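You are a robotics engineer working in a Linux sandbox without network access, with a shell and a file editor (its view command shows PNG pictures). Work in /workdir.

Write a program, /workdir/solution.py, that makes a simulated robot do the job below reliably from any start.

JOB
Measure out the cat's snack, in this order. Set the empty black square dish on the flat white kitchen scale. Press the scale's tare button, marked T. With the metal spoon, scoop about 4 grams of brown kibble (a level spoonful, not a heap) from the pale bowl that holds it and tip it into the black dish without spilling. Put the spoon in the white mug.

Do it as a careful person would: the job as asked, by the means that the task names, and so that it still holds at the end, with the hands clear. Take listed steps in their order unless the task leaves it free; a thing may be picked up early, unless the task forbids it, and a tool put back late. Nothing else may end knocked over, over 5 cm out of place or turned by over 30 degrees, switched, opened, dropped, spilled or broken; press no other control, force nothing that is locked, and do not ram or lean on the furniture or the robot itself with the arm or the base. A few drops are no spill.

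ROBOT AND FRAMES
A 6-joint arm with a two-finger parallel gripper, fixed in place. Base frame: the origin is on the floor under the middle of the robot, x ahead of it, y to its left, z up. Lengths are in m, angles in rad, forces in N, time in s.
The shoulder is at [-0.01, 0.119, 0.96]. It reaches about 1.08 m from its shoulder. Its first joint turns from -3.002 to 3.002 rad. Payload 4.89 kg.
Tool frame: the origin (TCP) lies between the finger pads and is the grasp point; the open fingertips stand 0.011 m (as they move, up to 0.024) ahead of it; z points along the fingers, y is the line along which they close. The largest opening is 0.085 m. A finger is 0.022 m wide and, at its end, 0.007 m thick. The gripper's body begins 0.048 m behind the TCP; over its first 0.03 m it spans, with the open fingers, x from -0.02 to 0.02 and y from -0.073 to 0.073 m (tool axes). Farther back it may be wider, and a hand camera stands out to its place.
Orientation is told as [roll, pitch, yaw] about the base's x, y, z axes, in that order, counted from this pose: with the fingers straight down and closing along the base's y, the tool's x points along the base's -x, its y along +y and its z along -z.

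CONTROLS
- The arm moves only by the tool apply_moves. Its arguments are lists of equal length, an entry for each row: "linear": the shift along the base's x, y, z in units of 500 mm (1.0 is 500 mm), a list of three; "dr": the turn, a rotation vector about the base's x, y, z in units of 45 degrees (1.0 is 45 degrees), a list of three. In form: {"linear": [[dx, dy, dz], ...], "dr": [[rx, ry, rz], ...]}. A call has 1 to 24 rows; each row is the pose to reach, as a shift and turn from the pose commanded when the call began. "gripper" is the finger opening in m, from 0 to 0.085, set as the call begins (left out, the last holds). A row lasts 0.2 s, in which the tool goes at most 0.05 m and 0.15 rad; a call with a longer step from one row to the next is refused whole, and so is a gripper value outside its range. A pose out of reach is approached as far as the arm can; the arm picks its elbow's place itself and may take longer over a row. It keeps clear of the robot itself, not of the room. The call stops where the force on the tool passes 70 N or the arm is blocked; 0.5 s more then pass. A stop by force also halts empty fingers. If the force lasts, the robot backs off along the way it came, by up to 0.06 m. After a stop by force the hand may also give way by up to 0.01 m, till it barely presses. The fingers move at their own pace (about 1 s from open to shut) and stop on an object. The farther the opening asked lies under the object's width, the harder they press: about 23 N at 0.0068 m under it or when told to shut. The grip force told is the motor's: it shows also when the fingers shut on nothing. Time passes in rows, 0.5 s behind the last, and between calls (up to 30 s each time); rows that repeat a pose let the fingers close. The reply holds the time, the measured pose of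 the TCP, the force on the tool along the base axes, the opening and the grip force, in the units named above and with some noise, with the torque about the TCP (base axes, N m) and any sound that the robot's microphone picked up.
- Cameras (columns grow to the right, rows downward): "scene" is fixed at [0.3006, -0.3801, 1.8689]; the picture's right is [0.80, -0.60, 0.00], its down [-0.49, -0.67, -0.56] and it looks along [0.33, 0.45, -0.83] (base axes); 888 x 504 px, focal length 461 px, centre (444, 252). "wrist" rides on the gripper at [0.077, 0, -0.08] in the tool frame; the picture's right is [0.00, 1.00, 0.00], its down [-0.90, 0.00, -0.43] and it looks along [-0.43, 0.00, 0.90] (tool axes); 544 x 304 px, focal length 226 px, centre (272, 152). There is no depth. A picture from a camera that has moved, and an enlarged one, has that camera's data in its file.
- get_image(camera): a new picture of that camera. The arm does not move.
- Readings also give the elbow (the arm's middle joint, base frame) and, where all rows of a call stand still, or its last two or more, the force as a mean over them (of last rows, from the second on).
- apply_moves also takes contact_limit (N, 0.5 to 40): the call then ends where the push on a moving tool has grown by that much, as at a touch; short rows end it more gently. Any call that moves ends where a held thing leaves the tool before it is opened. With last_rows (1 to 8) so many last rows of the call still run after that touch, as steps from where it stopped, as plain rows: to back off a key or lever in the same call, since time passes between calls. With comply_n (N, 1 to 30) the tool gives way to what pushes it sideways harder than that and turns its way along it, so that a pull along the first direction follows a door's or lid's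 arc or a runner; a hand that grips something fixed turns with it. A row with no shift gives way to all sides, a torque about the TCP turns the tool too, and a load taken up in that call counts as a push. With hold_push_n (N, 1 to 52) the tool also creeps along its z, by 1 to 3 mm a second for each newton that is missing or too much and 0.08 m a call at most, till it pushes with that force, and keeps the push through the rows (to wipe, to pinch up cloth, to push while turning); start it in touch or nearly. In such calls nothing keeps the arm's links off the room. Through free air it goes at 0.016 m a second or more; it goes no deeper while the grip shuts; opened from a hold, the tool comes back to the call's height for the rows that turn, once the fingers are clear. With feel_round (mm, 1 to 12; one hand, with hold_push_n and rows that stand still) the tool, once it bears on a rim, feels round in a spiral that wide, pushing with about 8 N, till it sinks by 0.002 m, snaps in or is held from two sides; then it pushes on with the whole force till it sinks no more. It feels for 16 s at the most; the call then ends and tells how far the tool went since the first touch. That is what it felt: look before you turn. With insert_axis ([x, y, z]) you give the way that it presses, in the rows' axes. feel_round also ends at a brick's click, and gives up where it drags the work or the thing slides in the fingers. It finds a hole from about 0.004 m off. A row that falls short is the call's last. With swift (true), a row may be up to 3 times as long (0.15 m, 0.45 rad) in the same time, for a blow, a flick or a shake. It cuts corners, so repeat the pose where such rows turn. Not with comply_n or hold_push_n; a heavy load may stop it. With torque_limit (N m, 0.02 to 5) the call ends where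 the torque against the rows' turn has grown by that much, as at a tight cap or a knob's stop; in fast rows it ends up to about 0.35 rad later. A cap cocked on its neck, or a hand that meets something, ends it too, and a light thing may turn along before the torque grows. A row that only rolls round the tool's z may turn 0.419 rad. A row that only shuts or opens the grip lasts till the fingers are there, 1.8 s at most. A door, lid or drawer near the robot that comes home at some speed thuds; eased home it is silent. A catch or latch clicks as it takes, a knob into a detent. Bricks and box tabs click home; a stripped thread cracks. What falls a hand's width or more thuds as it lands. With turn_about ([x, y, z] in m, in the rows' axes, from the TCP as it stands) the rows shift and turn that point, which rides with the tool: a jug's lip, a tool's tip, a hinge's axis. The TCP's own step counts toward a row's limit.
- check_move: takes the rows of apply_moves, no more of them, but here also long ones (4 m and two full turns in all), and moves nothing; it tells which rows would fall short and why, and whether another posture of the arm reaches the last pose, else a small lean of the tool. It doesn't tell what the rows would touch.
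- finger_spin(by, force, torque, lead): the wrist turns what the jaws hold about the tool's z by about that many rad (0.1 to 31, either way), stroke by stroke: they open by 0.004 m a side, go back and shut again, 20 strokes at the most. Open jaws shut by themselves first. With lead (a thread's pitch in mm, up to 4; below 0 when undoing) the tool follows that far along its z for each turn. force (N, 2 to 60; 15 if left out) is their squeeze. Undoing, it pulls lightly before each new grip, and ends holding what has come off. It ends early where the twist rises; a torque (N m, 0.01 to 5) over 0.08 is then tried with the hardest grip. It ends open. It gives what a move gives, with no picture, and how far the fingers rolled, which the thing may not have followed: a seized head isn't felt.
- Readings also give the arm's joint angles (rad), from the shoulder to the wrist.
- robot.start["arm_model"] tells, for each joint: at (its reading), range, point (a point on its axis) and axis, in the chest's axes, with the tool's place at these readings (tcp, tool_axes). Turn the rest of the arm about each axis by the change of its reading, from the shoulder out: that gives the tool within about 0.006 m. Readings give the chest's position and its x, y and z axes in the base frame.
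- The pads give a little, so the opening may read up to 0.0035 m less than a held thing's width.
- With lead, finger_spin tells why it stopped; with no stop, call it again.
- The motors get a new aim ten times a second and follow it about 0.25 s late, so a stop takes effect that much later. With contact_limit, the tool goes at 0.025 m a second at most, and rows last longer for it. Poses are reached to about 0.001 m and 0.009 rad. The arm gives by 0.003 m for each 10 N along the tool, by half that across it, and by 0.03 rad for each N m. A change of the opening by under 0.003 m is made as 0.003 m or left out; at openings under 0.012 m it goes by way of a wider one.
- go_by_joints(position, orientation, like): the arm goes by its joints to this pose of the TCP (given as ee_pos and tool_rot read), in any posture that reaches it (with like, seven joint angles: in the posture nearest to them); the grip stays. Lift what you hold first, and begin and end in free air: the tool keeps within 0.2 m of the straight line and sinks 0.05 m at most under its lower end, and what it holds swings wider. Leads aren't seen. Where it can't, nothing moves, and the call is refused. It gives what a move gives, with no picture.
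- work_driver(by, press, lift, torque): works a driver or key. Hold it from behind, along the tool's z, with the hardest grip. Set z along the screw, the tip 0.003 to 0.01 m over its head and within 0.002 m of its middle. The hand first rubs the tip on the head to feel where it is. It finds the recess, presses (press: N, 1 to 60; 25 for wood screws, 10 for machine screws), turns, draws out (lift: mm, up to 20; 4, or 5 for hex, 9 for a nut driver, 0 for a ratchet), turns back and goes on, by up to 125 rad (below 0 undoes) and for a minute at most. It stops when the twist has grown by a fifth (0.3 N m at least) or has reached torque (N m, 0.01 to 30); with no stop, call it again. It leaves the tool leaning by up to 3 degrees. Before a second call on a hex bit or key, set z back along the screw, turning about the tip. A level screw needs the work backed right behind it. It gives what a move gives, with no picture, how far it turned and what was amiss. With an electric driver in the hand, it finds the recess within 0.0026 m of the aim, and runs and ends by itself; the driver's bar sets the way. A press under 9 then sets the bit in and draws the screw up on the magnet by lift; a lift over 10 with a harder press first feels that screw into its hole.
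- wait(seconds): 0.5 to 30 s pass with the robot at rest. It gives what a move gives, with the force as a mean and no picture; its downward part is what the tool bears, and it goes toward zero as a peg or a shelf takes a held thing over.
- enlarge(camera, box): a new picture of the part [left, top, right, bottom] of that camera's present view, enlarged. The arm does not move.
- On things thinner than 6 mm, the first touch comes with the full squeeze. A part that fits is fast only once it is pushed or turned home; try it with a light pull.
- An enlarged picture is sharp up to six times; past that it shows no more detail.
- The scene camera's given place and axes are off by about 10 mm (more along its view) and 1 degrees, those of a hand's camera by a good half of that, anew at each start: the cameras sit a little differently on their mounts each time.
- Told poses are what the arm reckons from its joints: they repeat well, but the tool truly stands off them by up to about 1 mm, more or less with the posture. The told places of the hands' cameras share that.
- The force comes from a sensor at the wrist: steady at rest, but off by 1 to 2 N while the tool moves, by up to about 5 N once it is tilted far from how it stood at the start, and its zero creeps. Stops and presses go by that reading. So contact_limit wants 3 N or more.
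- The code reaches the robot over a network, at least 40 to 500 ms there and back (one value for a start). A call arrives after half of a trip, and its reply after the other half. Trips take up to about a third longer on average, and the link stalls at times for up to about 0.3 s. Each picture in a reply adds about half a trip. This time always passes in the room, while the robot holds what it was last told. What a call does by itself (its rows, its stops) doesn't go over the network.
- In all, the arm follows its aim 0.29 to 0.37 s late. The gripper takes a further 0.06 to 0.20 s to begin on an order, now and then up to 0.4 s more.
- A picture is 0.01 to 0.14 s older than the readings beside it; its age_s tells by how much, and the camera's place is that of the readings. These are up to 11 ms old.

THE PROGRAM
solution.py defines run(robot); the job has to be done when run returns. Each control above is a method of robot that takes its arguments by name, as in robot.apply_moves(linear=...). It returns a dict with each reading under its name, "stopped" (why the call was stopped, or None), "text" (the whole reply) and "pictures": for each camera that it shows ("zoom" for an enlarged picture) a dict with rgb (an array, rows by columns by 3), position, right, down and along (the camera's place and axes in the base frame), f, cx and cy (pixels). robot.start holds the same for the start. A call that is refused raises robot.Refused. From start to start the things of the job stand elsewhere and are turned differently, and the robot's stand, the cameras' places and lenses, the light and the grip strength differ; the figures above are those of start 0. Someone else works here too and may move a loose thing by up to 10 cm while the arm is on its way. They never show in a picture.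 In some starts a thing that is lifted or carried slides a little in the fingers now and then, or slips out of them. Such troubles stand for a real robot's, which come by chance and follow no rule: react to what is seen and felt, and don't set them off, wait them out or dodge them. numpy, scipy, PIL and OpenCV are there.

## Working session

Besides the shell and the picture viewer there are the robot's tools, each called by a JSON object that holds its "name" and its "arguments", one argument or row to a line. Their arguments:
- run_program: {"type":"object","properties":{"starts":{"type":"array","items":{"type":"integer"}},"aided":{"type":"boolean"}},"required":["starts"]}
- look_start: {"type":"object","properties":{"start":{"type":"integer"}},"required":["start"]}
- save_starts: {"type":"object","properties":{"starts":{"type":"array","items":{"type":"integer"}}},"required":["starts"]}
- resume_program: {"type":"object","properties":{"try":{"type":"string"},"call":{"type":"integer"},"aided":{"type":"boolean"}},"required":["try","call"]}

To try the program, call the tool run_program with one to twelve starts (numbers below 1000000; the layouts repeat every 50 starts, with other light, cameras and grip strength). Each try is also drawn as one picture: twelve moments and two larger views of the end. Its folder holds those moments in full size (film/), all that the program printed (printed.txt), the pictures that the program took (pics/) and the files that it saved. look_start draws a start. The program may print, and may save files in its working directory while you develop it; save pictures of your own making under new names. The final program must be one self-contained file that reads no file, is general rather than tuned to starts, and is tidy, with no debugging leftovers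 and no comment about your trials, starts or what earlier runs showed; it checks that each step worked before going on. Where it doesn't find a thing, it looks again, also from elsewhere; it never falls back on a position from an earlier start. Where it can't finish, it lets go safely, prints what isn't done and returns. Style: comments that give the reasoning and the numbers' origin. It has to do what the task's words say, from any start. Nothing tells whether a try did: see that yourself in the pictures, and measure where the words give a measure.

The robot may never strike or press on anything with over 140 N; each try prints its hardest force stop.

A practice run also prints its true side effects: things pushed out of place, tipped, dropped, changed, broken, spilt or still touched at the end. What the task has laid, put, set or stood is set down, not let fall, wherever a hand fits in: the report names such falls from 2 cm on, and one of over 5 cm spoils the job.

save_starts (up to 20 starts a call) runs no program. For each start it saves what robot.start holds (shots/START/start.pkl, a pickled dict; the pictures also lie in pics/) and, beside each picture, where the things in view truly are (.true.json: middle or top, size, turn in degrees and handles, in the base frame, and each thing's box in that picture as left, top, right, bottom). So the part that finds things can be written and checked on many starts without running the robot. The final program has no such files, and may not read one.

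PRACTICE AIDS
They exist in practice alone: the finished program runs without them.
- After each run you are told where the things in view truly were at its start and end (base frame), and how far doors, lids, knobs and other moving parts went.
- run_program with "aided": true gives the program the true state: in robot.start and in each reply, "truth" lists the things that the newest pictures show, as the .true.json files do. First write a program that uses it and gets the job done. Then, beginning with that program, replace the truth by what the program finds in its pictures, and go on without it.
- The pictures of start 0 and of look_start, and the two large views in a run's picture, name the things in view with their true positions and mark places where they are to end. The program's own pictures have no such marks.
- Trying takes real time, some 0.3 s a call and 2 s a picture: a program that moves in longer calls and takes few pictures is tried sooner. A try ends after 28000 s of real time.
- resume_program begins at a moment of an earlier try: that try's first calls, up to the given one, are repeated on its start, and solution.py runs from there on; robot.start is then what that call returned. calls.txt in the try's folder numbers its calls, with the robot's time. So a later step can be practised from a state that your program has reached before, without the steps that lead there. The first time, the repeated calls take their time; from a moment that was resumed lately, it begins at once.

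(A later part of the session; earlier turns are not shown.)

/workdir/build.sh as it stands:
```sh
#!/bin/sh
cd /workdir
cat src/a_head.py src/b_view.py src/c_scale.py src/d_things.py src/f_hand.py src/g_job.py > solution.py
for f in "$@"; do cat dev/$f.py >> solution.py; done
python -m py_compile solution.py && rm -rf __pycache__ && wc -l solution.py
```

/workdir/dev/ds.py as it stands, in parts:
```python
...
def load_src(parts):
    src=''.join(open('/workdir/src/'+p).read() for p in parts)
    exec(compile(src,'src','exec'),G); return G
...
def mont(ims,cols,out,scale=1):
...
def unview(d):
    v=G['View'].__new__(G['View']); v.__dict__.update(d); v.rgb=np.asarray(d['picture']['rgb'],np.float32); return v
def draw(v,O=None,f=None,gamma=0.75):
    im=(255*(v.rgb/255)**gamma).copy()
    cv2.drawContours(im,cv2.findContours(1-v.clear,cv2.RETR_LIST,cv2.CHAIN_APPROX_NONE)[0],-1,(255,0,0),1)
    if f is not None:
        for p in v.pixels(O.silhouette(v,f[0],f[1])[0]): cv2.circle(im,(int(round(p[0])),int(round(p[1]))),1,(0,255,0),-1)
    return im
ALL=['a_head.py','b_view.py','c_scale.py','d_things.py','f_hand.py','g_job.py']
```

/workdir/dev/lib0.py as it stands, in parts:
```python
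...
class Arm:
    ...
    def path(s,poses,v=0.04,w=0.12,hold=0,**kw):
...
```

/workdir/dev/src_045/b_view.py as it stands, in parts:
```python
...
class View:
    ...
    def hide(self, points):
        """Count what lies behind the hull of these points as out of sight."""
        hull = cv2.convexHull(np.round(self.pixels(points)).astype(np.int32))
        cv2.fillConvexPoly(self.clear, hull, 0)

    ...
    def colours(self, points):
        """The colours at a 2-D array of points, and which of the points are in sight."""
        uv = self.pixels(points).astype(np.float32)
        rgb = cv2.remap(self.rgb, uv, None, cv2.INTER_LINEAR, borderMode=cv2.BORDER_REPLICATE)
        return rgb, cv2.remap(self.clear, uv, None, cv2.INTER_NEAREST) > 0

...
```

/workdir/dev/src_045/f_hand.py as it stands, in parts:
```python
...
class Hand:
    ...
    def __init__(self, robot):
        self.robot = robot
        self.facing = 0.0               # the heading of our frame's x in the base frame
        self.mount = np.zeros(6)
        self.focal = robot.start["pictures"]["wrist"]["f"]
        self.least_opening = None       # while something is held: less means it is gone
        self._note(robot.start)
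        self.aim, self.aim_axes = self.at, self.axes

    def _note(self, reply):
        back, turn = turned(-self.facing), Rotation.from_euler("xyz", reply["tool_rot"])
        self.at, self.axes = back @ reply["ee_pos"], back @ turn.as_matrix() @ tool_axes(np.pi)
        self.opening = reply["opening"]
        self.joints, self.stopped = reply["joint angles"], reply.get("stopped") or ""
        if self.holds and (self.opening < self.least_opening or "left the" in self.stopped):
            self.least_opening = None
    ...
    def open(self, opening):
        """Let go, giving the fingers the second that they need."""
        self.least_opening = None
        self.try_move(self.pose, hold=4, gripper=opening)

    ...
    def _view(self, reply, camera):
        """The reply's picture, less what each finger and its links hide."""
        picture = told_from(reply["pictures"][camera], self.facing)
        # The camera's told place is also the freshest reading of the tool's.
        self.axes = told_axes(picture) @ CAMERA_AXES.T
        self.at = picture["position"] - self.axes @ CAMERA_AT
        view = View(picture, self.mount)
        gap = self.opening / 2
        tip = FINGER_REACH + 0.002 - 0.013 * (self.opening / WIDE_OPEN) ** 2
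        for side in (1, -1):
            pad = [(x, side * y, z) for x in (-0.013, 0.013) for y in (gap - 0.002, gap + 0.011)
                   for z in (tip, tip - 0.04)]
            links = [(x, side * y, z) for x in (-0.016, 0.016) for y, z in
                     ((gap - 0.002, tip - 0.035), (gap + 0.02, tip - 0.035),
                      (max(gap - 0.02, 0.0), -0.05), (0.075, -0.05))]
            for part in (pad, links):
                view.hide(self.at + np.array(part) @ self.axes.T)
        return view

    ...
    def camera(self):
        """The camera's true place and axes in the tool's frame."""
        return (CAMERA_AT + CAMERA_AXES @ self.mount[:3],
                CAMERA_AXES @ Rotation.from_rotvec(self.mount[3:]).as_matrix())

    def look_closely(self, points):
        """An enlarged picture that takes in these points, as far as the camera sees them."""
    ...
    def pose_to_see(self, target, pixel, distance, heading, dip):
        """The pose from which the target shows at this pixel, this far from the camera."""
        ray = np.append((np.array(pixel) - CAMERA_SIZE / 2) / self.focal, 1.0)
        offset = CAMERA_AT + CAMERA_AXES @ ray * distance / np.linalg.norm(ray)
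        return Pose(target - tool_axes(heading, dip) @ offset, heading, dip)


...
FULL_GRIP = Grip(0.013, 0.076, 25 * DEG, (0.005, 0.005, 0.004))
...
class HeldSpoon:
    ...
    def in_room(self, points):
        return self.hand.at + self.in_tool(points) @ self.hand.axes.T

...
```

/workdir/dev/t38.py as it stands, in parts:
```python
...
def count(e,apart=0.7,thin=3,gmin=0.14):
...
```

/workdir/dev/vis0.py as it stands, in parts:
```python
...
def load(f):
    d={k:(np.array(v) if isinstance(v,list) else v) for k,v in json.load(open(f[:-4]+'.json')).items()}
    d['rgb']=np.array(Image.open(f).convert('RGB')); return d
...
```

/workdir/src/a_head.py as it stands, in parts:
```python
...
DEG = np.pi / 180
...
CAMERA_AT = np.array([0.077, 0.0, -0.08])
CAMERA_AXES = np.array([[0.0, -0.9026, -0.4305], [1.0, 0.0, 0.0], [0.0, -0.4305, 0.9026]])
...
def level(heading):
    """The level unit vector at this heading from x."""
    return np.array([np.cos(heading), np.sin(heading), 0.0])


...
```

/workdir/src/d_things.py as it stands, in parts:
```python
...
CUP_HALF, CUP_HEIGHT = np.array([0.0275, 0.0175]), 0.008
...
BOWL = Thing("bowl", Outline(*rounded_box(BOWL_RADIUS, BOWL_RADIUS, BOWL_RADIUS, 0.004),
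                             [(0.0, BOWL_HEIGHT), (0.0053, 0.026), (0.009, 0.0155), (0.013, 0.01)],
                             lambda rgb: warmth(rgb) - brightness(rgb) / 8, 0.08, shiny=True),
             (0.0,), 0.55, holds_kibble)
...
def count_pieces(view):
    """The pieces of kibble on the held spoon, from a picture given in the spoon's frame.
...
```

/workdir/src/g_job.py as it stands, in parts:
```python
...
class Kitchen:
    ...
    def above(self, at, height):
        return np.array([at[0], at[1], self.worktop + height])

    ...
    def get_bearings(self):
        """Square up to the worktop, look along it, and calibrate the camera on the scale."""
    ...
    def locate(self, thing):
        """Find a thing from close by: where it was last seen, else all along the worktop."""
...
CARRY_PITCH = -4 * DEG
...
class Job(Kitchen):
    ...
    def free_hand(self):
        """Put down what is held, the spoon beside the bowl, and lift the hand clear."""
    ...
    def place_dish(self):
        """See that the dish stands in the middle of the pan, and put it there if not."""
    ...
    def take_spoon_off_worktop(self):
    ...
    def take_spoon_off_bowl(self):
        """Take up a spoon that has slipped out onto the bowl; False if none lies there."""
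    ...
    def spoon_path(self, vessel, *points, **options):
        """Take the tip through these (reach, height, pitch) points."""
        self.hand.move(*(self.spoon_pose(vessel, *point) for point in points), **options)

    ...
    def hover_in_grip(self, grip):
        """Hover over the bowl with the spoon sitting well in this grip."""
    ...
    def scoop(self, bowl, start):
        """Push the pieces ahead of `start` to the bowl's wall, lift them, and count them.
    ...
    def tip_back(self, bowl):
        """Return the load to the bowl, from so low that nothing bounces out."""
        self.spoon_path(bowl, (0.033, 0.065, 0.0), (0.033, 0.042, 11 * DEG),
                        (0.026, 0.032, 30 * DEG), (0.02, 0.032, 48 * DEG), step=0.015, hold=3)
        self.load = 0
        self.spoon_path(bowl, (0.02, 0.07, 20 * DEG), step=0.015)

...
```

```bash
cd /workdir && cp -r src dev/src_048 && grep -n "CAMERA_AT" src/*.py && python - <<'E'
p='src/f_hand.py'; s=open(p).read()
def rep(a,b):
    global s
    assert s.count(a)==1,a
    s=s.replace(a,b)
rep('''        self.mount = np.zeros(6)
        self.focal = robot.start["pictures"]["wrist"]["f"]
        self.least_opening = None       # while something is held: less means it is gone
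        self._note(robot.start)
        self.aim, self.aim_axes = self.at, self.axes
''','''        self.least_opening = None       # while something is held: less means it is gone
        self._note(robot.start)
        self.aim, self.aim_axes = self.at, self.axes
        # The camera's told seat can lie some millimetres along its view from the described
        # one. `mount` is how far the true seat is off the told one.
        picture, along = robot.start["pictures"]["wrist"], CAMERA_AXES[:, 2]
        offset = (picture["position"] - self.at) @ self.axes - CAMERA_AT
        self.camera_at = CAMERA_AT + (offset @ along) * along
        self.focal, self.mount = picture["f"], np.zeros(6)
''')
rep('picture["position"] - self.axes @ CAMERA_AT','picture["position"] - self.axes @ self.camera_at')
rep('return (CAMERA_AT + CAMERA_AXES @ self.mount[:3],','return (self.camera_at + CAMERA_AXES @ self.mount[:3],')
rep('offset = CAMERA_AT + CAMERA_AXES @ ray','offset = self.camera_at + CAMERA_AXES @ ray')
open(p,'w').write(s)
E
./build.sh trace; awk 'length>100' src/*.py; python - <<'E'
import sys; sys.path.insert(0,'/workdir/dev')
from ds import *
g=load_src(ALL)
for n in (1480,19,0):
    class R: start=pickle.load(open('/workdir/shots/%d/start.pkl'%n,'rb'))
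    print(type(R.start['pictures']['wrist']['position']),g['Hand'](R).camera_at)
E
cat runs/048_start66/trace.txt | sed -n 18,90p
```

```text
src/a_head.py:27:CAMERA_AT = np.array([0.077, 0.0, -0.08])
src/f_hand.py:128:        self.at = picture["position"] - self.axes @ CAMERA_AT
src/f_hand.py:148:        return (CAMERA_AT + CAMERA_AXES @ self.mount[:3],
src/f_hand.py:164:        offset = CAMERA_AT + CAMERA_AXES @ ray * distance / np.linalg.norm(ray)
1630 solution.py
<class 'numpy.ndarray'> [ 0.07428476  0.         -0.07430715]
<class 'numpy.ndarray'> [ 0.07516572  0.         -0.07615419]
<class 'numpy.ndarray'> [ 0.07682961  0.         -0.07964275]
  82.4 spot bowl 0.15 -> (0.6289 0.0415 0.9106 h-0.0 s1.00)
  86.0 spot mug 0.15 -> (0.8250 0.2924 0.9106 h-0.0 s0.75)
  89.0 spot spoon 0.15 -> (0.5773 0.3863 0.9106 h54.9 s0.88)
 100.2 confirm spoon -> (0.5773 0.3868 0.9106 h54.9 s0.88)
 103.5    stop: stopped in row 6: touchs [0.5872 0.3977 0.9337] [-0.3 -0.2  0.7]
 105.4 shut_on 0.005 0.015 -> True
 105.4   opening 0.0088 [0.58619544 0.3991792  0.934     ]
 105.4 seat err 0.8 slide [-0.5  0.7  0. ] open 0.0088 True 
 121.9    stop: stopped in row 9: touchs [0.629  0.146  0.9646] [0.  0.3 0.5]
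 128.1 shut_on 0.005 0.015 -> True
 128.1   opening 0.0091 [0.62951175 0.15478763 0.9506    ]
 128.1 seat err 0.8 slide [2.2 0.1 0. ] open 0.0091 True 
 129.8 regrip -> None
 131.2 bowl in place (0.6295 0.0416 0.9106 h-0.0 s1.00)
 131.2 seat err 0.8 slide [ 2. -0. -0.] open 0.0091 True 
 143.3 scoop 0.003 -> 8.5
 148.9 spot dish 0.13 -> (0.6716 -0.3080 0.9286 h-0.2 s1.00)
 156.0 read_display -> 3
 159.8 bowl in place (0.6293 0.0419 0.9106 h-0.0 s1.00)
 159.8 seat err 0.8 slide [-5.4  0.  -4.2] open 0.0084 False 
 164.1    stop: stopped in row 8: touchs [0.6293 0.026  0.9702] [ 0.6 -0.4 -0.3]
 169.6 shut_on 0.005 0.015 -> True
 169.6   opening 0.0088 [0.62951682 0.03378726 0.9656    ]
 169.6 seat err 1.2 slide [0.6 0.1 0. ] open 0.0088 True 
 171.4 regrip -> None
 173.5 bowl in place (0.6292 0.0417 0.9106 h0.0 s1.00)
 173.5 seat err 1.2 slide [ 0.5 -0.   0.1] open 0.0088 True 
 185.7 scoop 0.029599999999999998 -> 1.0
 191.3 spot dish 0.13 -> (0.6716 -0.3079 0.9286 h-0.1 s1.00)
 198.4 read_display -> 3
 202.2 bowl in place (0.6292 0.0418 0.9106 h0.0 s1.00)
 202.2 seat err 1.2 slide [-2.2  0.  -1.5] open 0.0088 True 
 214.4 scoop 0.029599999999999998 -> 1.0
 219.9 spot dish 0.13 -> (0.6714 -0.3077 0.9286 h-0.1 s1.00)
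 227.2 read_display -> 4
 231.0 bowl in place (0.6292 0.0415 0.9106 h-0.0 s1.00)
 231.0 seat err 1.2 slide [-8.2  0.1 -0.6] open 0.0084 False 
 235.4    stop: stopped in row 9: touchs [0.6292 0.0236 0.9672] [ 0.5 -0.7  0.2]
 242.1 shut_on 0.005 0.015 -> True
 242.1   opening 0.0112 [0.6293321 0.0673869 0.9649   ]
 242.1 seat err 1.7 slide [-0.8  0.1  0. ] open 0.0112 True 
 243.9 regrip -> None
 245.8 bowl in place (0.6295 0.0422 0.9106 h-0.0 s1.00)
 245.8 seat err 1.7 slide [-0.5  0.  -0.3] open 0.0112 True 
 251.2 seat err 1.7 slide [ -4.1  -0.  -12.5] open 0.0109 False 
 256.4 bowl in place (0.6292 0.0418 0.9106 h-0.0 s1.00)
 256.4 seat err 1.7 slide [-10.3   0.  -19.6] open 0.0105 False 
 272.5    stop: stopped in row 3: touchs [0.6299 0.2305 0.9369] [-0.2 -0.4  0.9]
 275.9 free_hand -> None
 280.5 spot dish 0.15 -> (0.6704 -0.3083 0.9286 h-0.4 s1.00)
 282.9 scale_stands -> True
 282.9 read_display -> 4
 286.7 spot bowl 0.15 -> (0.6289 0.0414 0.9106 h-0.0 s1.00)
 290.3 spot mug 0.15 -> (0.8244 0.2922 0.9106 h0.0 s0.74)
 298.2 propped None None
 298.2 take_spoon_off_bowl -> False
 302.3 spot spoon 0.15 -> (0.6302 0.2159 0.9106 h270.0 s0.99)
 312.4 confirm spoon -> (0.6301 0.2160 0.9106 h270.0 s0.99)
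 315.7    stop: stopped in row 6: touchs [0.631  0.1988 0.9341] [-0.3 -0.7  1.1]
 317.6 shut_on 0.005 0.015 -> True
 317.6   opening 0.0088 [0.63059703 0.20029051 0.9344    ]
 317.6 seat err 1.0 slide [-0.6 -0.2  0. ] open 0.0088 True 
 323.9    stop: stopped in row 3: the held thing left the tool; the commanded pose is now the measured one [0.6297 0.1463 0.977 ] [ 0.4 -0.5  0. ]
 326.8 free_hand -> None
 331.1 spot dish 0.15 -> (0.6705 -0.3080 0.9286 h-0.1 s1.00)
 333.5 scale_stands -> True
 333.5 read_display -> 4
 337.5 spot bowl 0.15 -> (0.6288 0.0414 0.9106 h-0.0 s0.94)
 341.0 spot mug 0.15 -> (0.8246 0.2923 0.9106 h-0.0 s0.71)
 348.9 propped (0.6295 0.1785 0.9339 h270.1 s0.99) -14.5
 361.8 shut_on 0.005 0.015 -> True
 361.8   opening 0.0088 [0.62966309 0.17408807 0.9472    ]
 361.8 seat err 1.1 slide [-1.5 -0.1  0. ] open 0.0088 True 
```

```bash
cd /workdir && cat dev/t40.py; cat > dev/t60.py <<'E'
import sys; sys.path.insert(0,'dev')
from ds import *
G=load_src(ALL)
L=pickle.load(open(sys.argv[1]+'/log.pkl','rb'))
ims=[]
for e in L:
    if e['tag']=='count': ims.append(draw(unview(e['views'][0]))); print(e['n'])
    elif e['tag']=='spot' and e['thing']=='dish' and ims: ims.append(draw(unview(e['view'])))
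    elif e['tag']=='dish': ims.append(draw(unview(e['view'])))
mont(ims[:9],3,'a')
E
python dev/t60.py runs/048_start66
```

```text
"""For any build: last wide wrist picture over the scale, and the one over the mug, for each try."""
import sys,glob
from PIL import Image, ImageDraw
runs=sys.argv[2:]; k=int(sys.argv[1])
W=Image.new('RGB',(544*2,304*((len(runs)+1)//2)))
for i,r in enumerate(runs):
    f=sorted(glob.glob(r+'/pics/*_wrist.png'))[-k]
    im=Image.open(f).convert('RGB').point(lambda v:int(255*(v/255)**0.7)); ImageDraw.Draw(im).text((4,4),r[5:],fill=(255,255,0))
    W.paste(im,((i%2)*544,(i//2)*304))
W.save('view/a.png')
8.5
1.0
1.0
```

View /workdir/view/a.png

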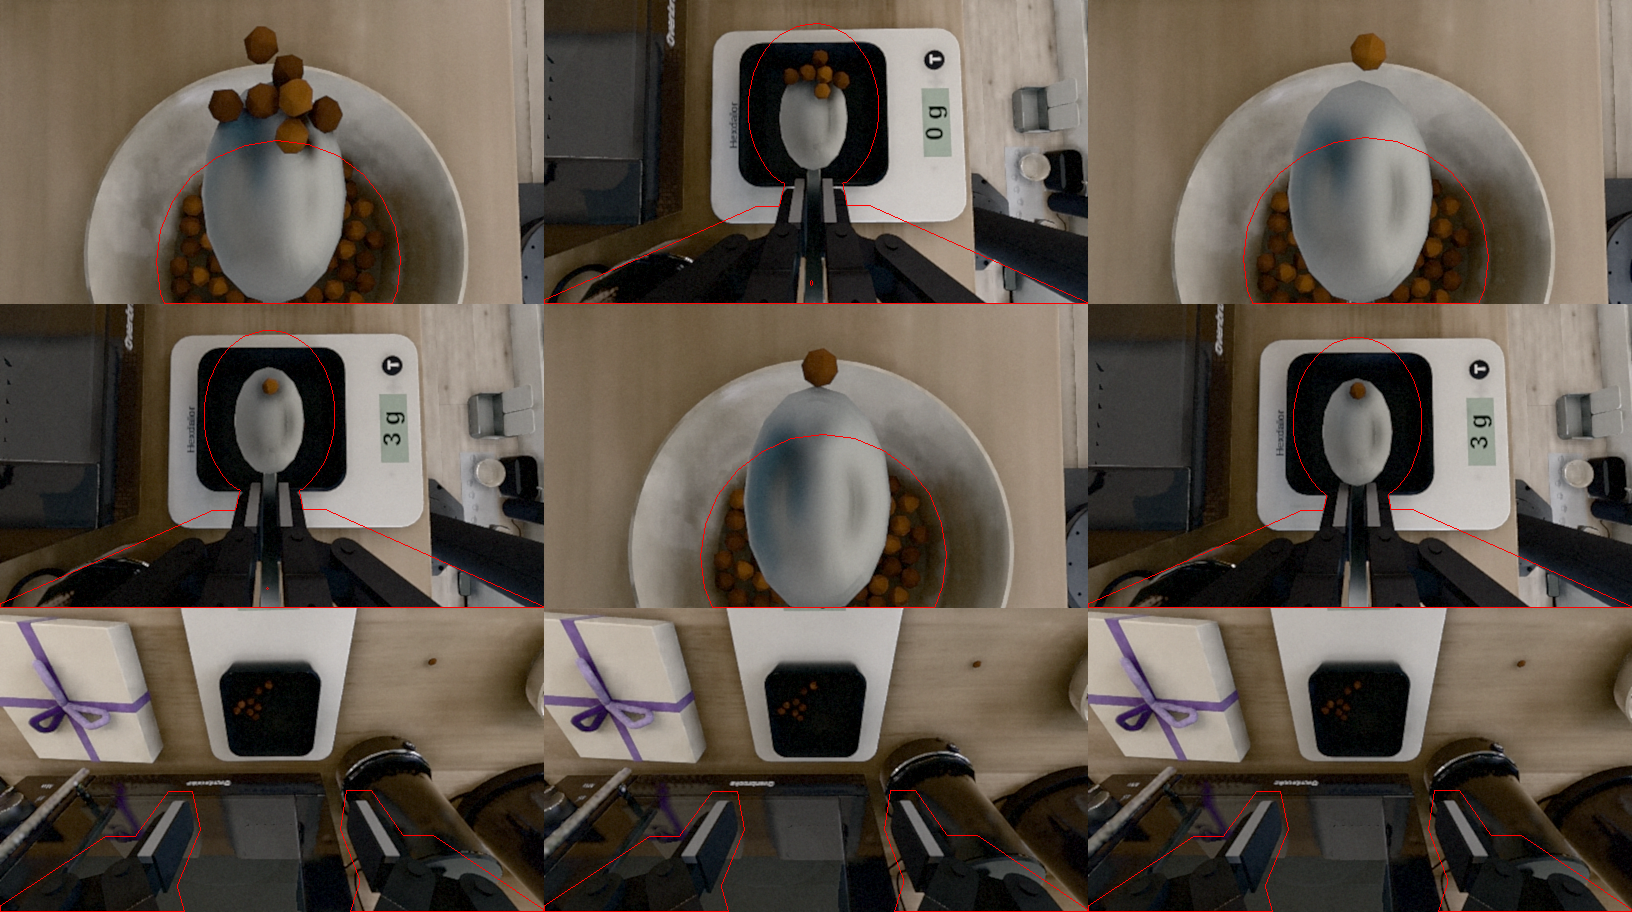

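```bash
cd /workdir && cat dev/scooptest.py; echo -----; cat dev/leantest.py; ls runs | sed 's/_start.*//' | uniq -c | tr '\n' ' '
```

```text
# ---- scoop test (not part of the final program)
import pickle as _pk
ENDS = {
 0: lambda: [(0.056, 0.034, least_pitch(0.056, 0.034)), (0.046, 0.048, 3 * DEG), (0.038, 0.088, CARRY_PITCH)],
 1: lambda: [(0.055, 0.029, least_pitch(0.055, 0.029)), (0.046, 0.040, least_pitch(0.046, 0.040)), (0.04, 0.05, 2 * DEG), (0.036, 0.088, CARRY_PITCH)],
 2: lambda: [(0.047, 0.035, least_pitch(0.047, 0.035)), (0.04, 0.048, 3 * DEG), (0.036, 0.088, CARRY_PITCH)],
}
def _scoop(self, bowl, start, v):
    floor, steep = 0.0105, 55 * DEG
    way_in = (self.spoon_pose(bowl, start, 0.065, 30 * DEG), self.spoon_pose(bowl, start - 0.002, 0.022, steep))
    if not self.hand.try_move(*way_in, step=0.008, contact_limit=8):
        self.hand.rise(0.05, step=0.02)
        raise Setback("the spoon has swung down in the fingers")
    self.load = 1
    self.spoon_path(bowl, (start, floor, steep), step=0.004)
    along = [(reach, floor, steep + (least_pitch(reach, floor) - steep) * share ** 1.5)
             for share in (0.25, 0.5, 0.75, 1.0) for reach in [start + (0.04 - start) * share]]
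    upward = [(reach, height, least_pitch(reach, height)) for reach, height in
              ((0.0455, 0.0135), (0.0505, 0.0165), (0.0545, 0.024))]
    self.spoon_path(bowl, *along, *upward, *ENDS[v](), step=0.007, turn=0.08, hold=8)
    box = [(x, y, CUP_HEIGHT) for x in (-0.055, 0.02) for y in (-0.035, 0.035)]
    view = self.hand.look_closely(self.spoon.in_room(box))
    view.hide([self.above(bowl, 0.011) + 0.05 * level(a * DEG) for a in range(0, 360, 15)])
    return count_pieces(self.spoon.own(view))
def _strays(self, bowl):
    self.travel(self.spoon_pose(bowl, 0.13, 0.16, 0.0), step=0.045)
    view = self.hand.look()
    grid = level_grid(self.above(bowl, 0.004) + (0, -0.12, 0), 0.16, 0.001)
    rgb, seen = view.colours(grid)
    w = warmth(rgb); w = w - cv2.medianBlur(np.clip(w * 100 + 50, 0, 255).astype(np.uint8), 31) / 100 + 0.5
    ok = (np.hypot(*(grid[..., :2] - bowl[:2]).transpose(2, 0, 1)) > 0.06) & (grid[..., 0] < self.front + 0.14) & (grid[..., 0] > self.front - 0.04) & seen & (grid[..., 1] > self.scale.at[1] + 0.09)
    lab, n = ndimage.label((w > 0.35) & ok)
    return [tuple((grid[lab == i].mean(0)[:2] - bowl[:2]).round(3).tolist()) for i in range(1, n + 1) if 15 < (lab == i).sum() < 200]
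def _work(self):
    self.get_bearings()
    log, n, out = [], 0, []
    for setbacks in range(6):
        try:
            self.place_dish(); self.locate(BOWL)
            if not (setbacks and self.take_spoon_off_bowl()):
                self.take_spoon_off_worktop()
            while n < 24:
                v, start = n % 3, (0.01, -0.002)[n // 3 % 2]
                n += 1
                bowl = self.hover_in_grip(FULL_GRIP)
                count = _scoop(self, bowl, start, v)
                self.tip_back(bowl)
                s = _strays(self, bowl)
                log.append(dict(v=v, start=start, count=count, strays=s, bowl=bowl, slide=self.spoon.slide.copy(), err=self.spoon.height_error))
                _pk.dump(log, open("scoops.pkl", "wb"))
            break
        except Setback as setback:
            print(f"Looking again at {n}: {setback}.")
            self.free_hand()
    self.free_hand()
Job.work = _work
-----


# ---- development only: picture of the leaning pose, and the spoon's true rest
_rg0 = Job.regrip
def _rg1(self, bowl, rest, grip):
    if rest is LEANING:
        self.hand.move(self.spoon_pose(bowl, rest[0], rest[1] + 0.012, rest[2]), step=0.025)
        v = self.spoon.hide_in(self.hand.look(), 0.002)
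        _LOG.append(dict(tag="lean", view=dict(v.__dict__, rgb=None), at=bowl)); _p("lean view", _short(BOWL.outline.fit(v, bowl, 0.0)))
    _rg0(self, bowl, rest, grip)
Job.regrip = _rg1
      1 003       1 004       1 005       1 006       1 007       1 008       1 009       1 010       1 011       1 012       2 013      10 014       3 015       2 016       3 017       1 018       1 019       5 020       4 021       4 022      10 023       8 024       8 025       1 026       1 027       2 028       3 029       3 030       4 031       8 032      10 033       5 035       1 036       1 037       1 038       8 039       1 040       8 041      10 042      12 043       1 044      12 045       6 046      12 047      10 048 
```

```bash
cd /workdir && cat > dev/t61.py <<'E'
"""Accepted loads: count picture and the picture over the dish."""
import sys; sys.path.insert(0,'dev')
from ds import *
G=load_src(ALL)
ims=[]
for run in sys.argv[1:]:
    L=pickle.load(open(run+'/log.pkl','rb'))
    for a,b in zip(L,L[1:]):
        if a['tag']=='count' and b['tag']=='spot' and b['thing']=='dish':
            v=unview(a['views'][0]); grid=G['level_grid'](np.array([-0.015,0,0.012]),0.04,0.0005)[::-1,::-1]
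            im=np.ascontiguousarray(255*(v.colours(np.ascontiguousarray(grid))[0]/255)**0.6)
            cv2.putText(im,'%s %.1f'%(run.split('start')[1],a['n']),(2,155),0,0.4,(255,255,0),1)
            w=unview(b['view']); j=cv2.resize(255*(w.rgb[20:190,187:357]/255)**0.6,(161,161))
            ims+= [im,j]
mont(ims,10,'a')
E
python dev/t61.py runs/047_* runs/048_* runs/043_*
```

```text
(no output)
```

View /workdir/view/a.png

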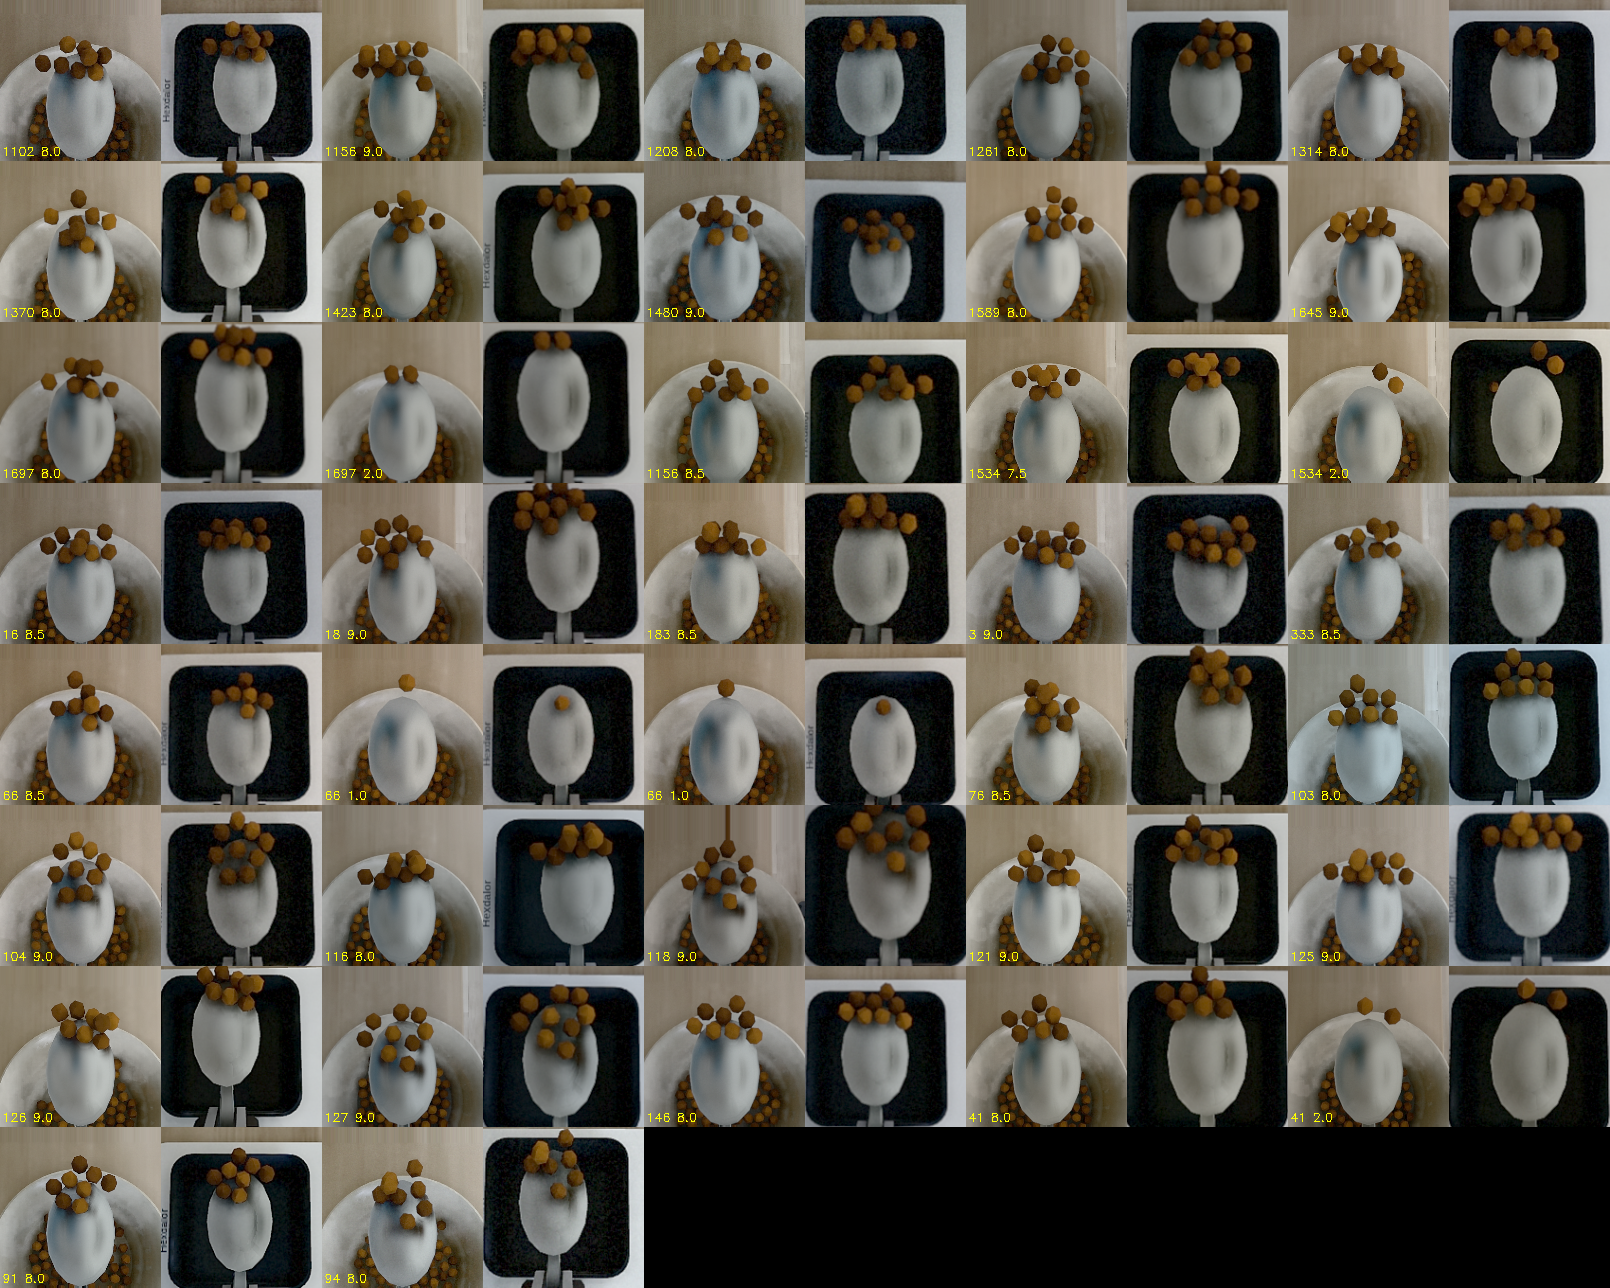

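```bash
cd /workdir && cat > dev/settletest.py <<'E'


# ---- settle test (not part of the final program)
import pickle as _pk
def _pic(self, bowl):
    box = [(x, y, CUP_HEIGHT) for x in (-0.055, 0.02) for y in (-0.035, 0.035)]
    view = self.hand.look_closely(self.spoon.in_room(box))
    view.hide([self.above(bowl, 0.011) + 0.05 * level(a * DEG) for a in range(0, 360, 15)])
    own = self.spoon.own(view)
    return count_pieces(own), dict(own.__dict__, rgb=None)
def _work(self):
    self.get_bearings()
    log, n = [], 0
    for setbacks in range(6):
        try:
            self.place_dish(); self.locate(BOWL)
            if not (setbacks and self.take_spoon_off_bowl()):
                self.take_spoon_off_worktop()
            while n < 5:
                n += 1
                bowl = self.hover_in_grip(FULL_GRIP)
                self.scoop(bowl, (0.003, 0.012)[n % 2])
                row = [_pic(self, bowl)]
                for pitch in (-8, -11, -14, -17):
                    self.spoon_path(bowl, (0.036, 0.088, pitch * DEG), turn=0.04, hold=4)
                    self.spoon_path(bowl, (0.036, 0.088, CARRY_PITCH), turn=0.04, hold=4)
                    row.append(_pic(self, bowl))
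                self.tip_back(bowl)
                log.append(row); print([r[0] for r in row], self.spoon.height_error)
                _pk.dump(log, open("scoops.pkl", "wb"))
            break
        except Setback as setback:
            print(f"Looking again at {n}: {setback}.")
            self.free_hand()
    self.free_hand()
Job.work = _work
E
./build.sh settletest
```

```text
1602 solution.py
```

{"name": "run_program", "arguments": {
  "starts": [1480,19]
}}

```text
start 1480: the program ran to its end; ended at 374 s after 191 calls; force stops 0; side effects: none; picture: runs/050_start1480/film.png
truly, at the start (base frame, m): feeder dish middle [0.536, -0.079, 0.932], turned -29.0 degrees; kitchen scale pan top [0.618, -0.31, 0.928], turned -90.0 degrees; kitchen scale tare button middle [0.514, -0.365, 0.929], slid to -0.0 (shut 0.0, open 0.002); dessert spoon middle [0.567, 0.366, 0.914], turned -128.0 degrees; cat bowl middle [0.578, 0.111, 0.932], turned -104.0 degrees; mug middle [0.766, 0.274, 0.96], turned -120.0 degrees; frother lid middle [0.735, -0.15, 1.098], turned -110.0 degrees
truly, at the end (base frame, m): feeder dish middle [0.618, -0.309, 0.95], turned 0.0 degrees; dessert spoon middle [0.577, 0.293, 0.914], turned -179.0 degrees; cat bowl middle [0.578, 0.111, 0.932], turned -104.0 degrees; mug middle [0.766, 0.274, 0.96], turned -120.0 degrees; small tray middle [0.785, 0.31, 0.916], turned -85.0 degrees; kettle middle [0.802, 0.141, 1.024], turned 125.0 degrees; kettle lid middle [0.818, 0.118, 1.125], turned to -0.0 degrees (shut 0.0, open 82.0); kettle switch middle [0.868, 0.216, 0.948], turned to 0.0 degrees (shut 0.0, open 14.0); kettle base middle [0.82, 0.115, 0.921], turned 125.0 degrees; kitchen roll middle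 [0.975, 0.385, 1.025], turned -90.0 degrees; milk frother start button middle [0.677, -0.129, 0.941], slid to -0.0 (shut 0.0, open 0.002); dish brush middle [0.81, 0.61, 0.928], turned -20.0 degrees; frothing jug middle [0.743, -0.128, 1.022], turned -110.0 degrees
truly, parts that move: kitchen scale tare button slides from 0 (shut) to 2 (open) mm: -0 at the start, -0 to -0 on the way, -0 at the end; kettle lid turns from 0 (shut) to 82 (open) degrees: -0 at the start, -0 to -0 on the way, -0 at the end; kettle switch turns from 0 (shut) to 14 (open) degrees: 0 at the start, 0 to 0 on the way, 0 at the end; milk frother start button slides from 0 (shut) to 2 (open) mm: -0 at the start, -0 to -0 on the way, -0 at the end; microwave door turns from 0 (shut) to 100 (open) degrees: 0 at the start, 0 to 0 on the way, 0 at the end; microwave power dial turns from 0 (shut) to 180 (open) degrees: 180 at the start, 180 to 180 on the way, 180 at the end; microwave timer dial turns from 0 (shut) to 300 (open) degrees: 0 at the start, 0 to 0 on the way, 0 at the end; microwave turntable turns from 0 (shut) to 90 (open) degrees: 0 at the start, 0 to 0 on the way, 0 at the end
[np.float64(5.0), np.float64(5.0), np.float64(5.0), np.float64(5.0), np.float64(5.0)] 0.001546802038116453
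[np.float64(9.5), np.float64(9.5), np.float64(9.5), np.float64(9.5), np.float64(9.5)] 0.001546802038116453
[np.float64(6.5), np.float64(6.5), np.float64(6.5), np.float64(6.5), np.float64(6.5)] 0.001546802038116453
[np.float64(8.5), np.float64(8.5), np.float64(8.5), np.float64(8.5), np.float64(8.5)] 0.0011523367008042225
[np.float64(6.0), np.float64(6.0), np.float64(6.0), np.float64(6.0), 1.0] 0.0011523367008042225
Not done: taring the scale; measuring out 4 g of kibble; putting the spoon in the mug. The scale last showed 0 g.

start 19: the program ran to its end; ended at 342 s after 181 calls; force stops 0; side effects: none; picture: runs/050_start19/film.png
truly, at the start (base frame, m): feeder dish middle [0.515, -0.108, 0.932], turned 174.0 degrees; kitchen scale pan top [0.618, -0.31, 0.928], turned -90.0 degrees; kitchen scale tare button middle [0.514, -0.365, 0.929], slid to -0.0 (shut 0.0, open 0.002); dessert spoon middle [0.585, 0.266, 0.914], turned 80.0 degrees; cat bowl middle [0.564, 0.116, 0.932], turned -153.0 degrees; mug middle [0.766, 0.274, 0.96], turned -120.0 degrees; kettle lid middle [0.818, 0.118, 1.125], turned to -0.0 degrees (shut 0.0, open 82.0)
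truly, at the end (base frame, m): feeder dish middle [0.619, -0.31, 0.95], turned 180.0 degrees; kitchen scale tare button middle [0.514, -0.365, 0.929], slid to -0.0 (shut 0.0, open 0.002); dessert spoon middle [0.565, 0.293, 0.914], turned 180.0 degrees; cat bowl middle [0.564, 0.116, 0.932], turned -153.0 degrees; mug middle [0.766, 0.274, 0.96], turned -120.0 degrees; small tray middle [0.785, 0.31, 0.916], turned -85.0 degrees; kettle middle [0.802, 0.141, 1.024], turned 125.0 degrees; kettle lid middle [0.818, 0.118, 1.125], turned to -0.0 degrees (shut 0.0, open 82.0); kettle base middle [0.82, 0.115, 0.921], turned 125.0 degrees; washing machine soap drawer middle [0.599, 0.061, 0.758], slid to 0.0 (shut 0.0, open 0.2); kitchen roll middle [0.975, 0.385, 1.025], turned -90.0 degrees; milk frother start button middle [0.677, -0.129, 0.941], slid to -0.0 (shut 0.0, open 0.002)
truly, parts that move: kitchen scale tare button slides from 0 (shut) to 2 (open) mm: -0 at the start, -0 to -0 on the way, -0 at the end; kettle lid turns from 0 (shut) to 82 (open) degrees: -0 at the start, -0 to -0 on the way, -0 at the end; kettle switch turns from 0 (shut) to 14 (open) degrees: 0 at the start, 0 to 0 on the way, 0 at the end; milk frother start button slides from 0 (shut) to 2 (open) mm: -0 at the start, -0 to -0 on the way, -0 at the end; washing machine soap drawer slides from 0 (shut) to 200 (open) mm: 0 at the start, 0 to 0 on the way, 0 at the end; microwave door turns from 0 (shut) to 100 (open) degrees: 0 at the start, 0 to 0 on the way, 0 at the end; microwave power dial turns from 0 (shut) to 180 (open) degrees: 180 at the start, 180 to 180 on the way, 180 at the end; microwave timer dial turns from 0 (shut) to 300 (open) degrees: 0 at the start, 0 to 0 on the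 way, 0 at the end
[np.float64(5.0), np.float64(5.0), np.float64(5.0), np.float64(5.0), np.float64(5.0)] 0.0008860665371869584
[np.float64(9.5), np.float64(9.5), np.float64(9.5), np.float64(9.5), np.float64(9.5)] 0.0008860665371869584
[np.float64(11.5), np.float64(11.5), np.float64(11.5), np.float64(11.5), np.float64(11.5)] 0.0008860665371869584
[np.float64(8.0), np.float64(8.0), np.float64(8.0), np.float64(8.0), np.float64(8.0)] 0.0008860665371869584
[np.float64(8.0), np.float64(8.0), np.float64(8.0), np.float64(8.0), np.float64(8.0)] 0.0008860665371869584
Not done: taring the scale; measuring out 4 g of kibble; putting the spoon in the mug. The scale last showed 0 g.
```

```bash
cd /workdir && ./build.sh && awk 'length>100' solution.py; grep -nE "open\(|pickle|trace|TODO" solution.py | head; cp solution.py dev/solution_051.py
```

```text
1566 solution.py
784:    def open(self, opening):
1194:        self.hand.open(0.026)
1254:        self.hand.open(0.026)
1404:        self.hand.open(0.026)
1537:        self.hand.open(0.02)
1561:            job.hand.open(0.026)
```

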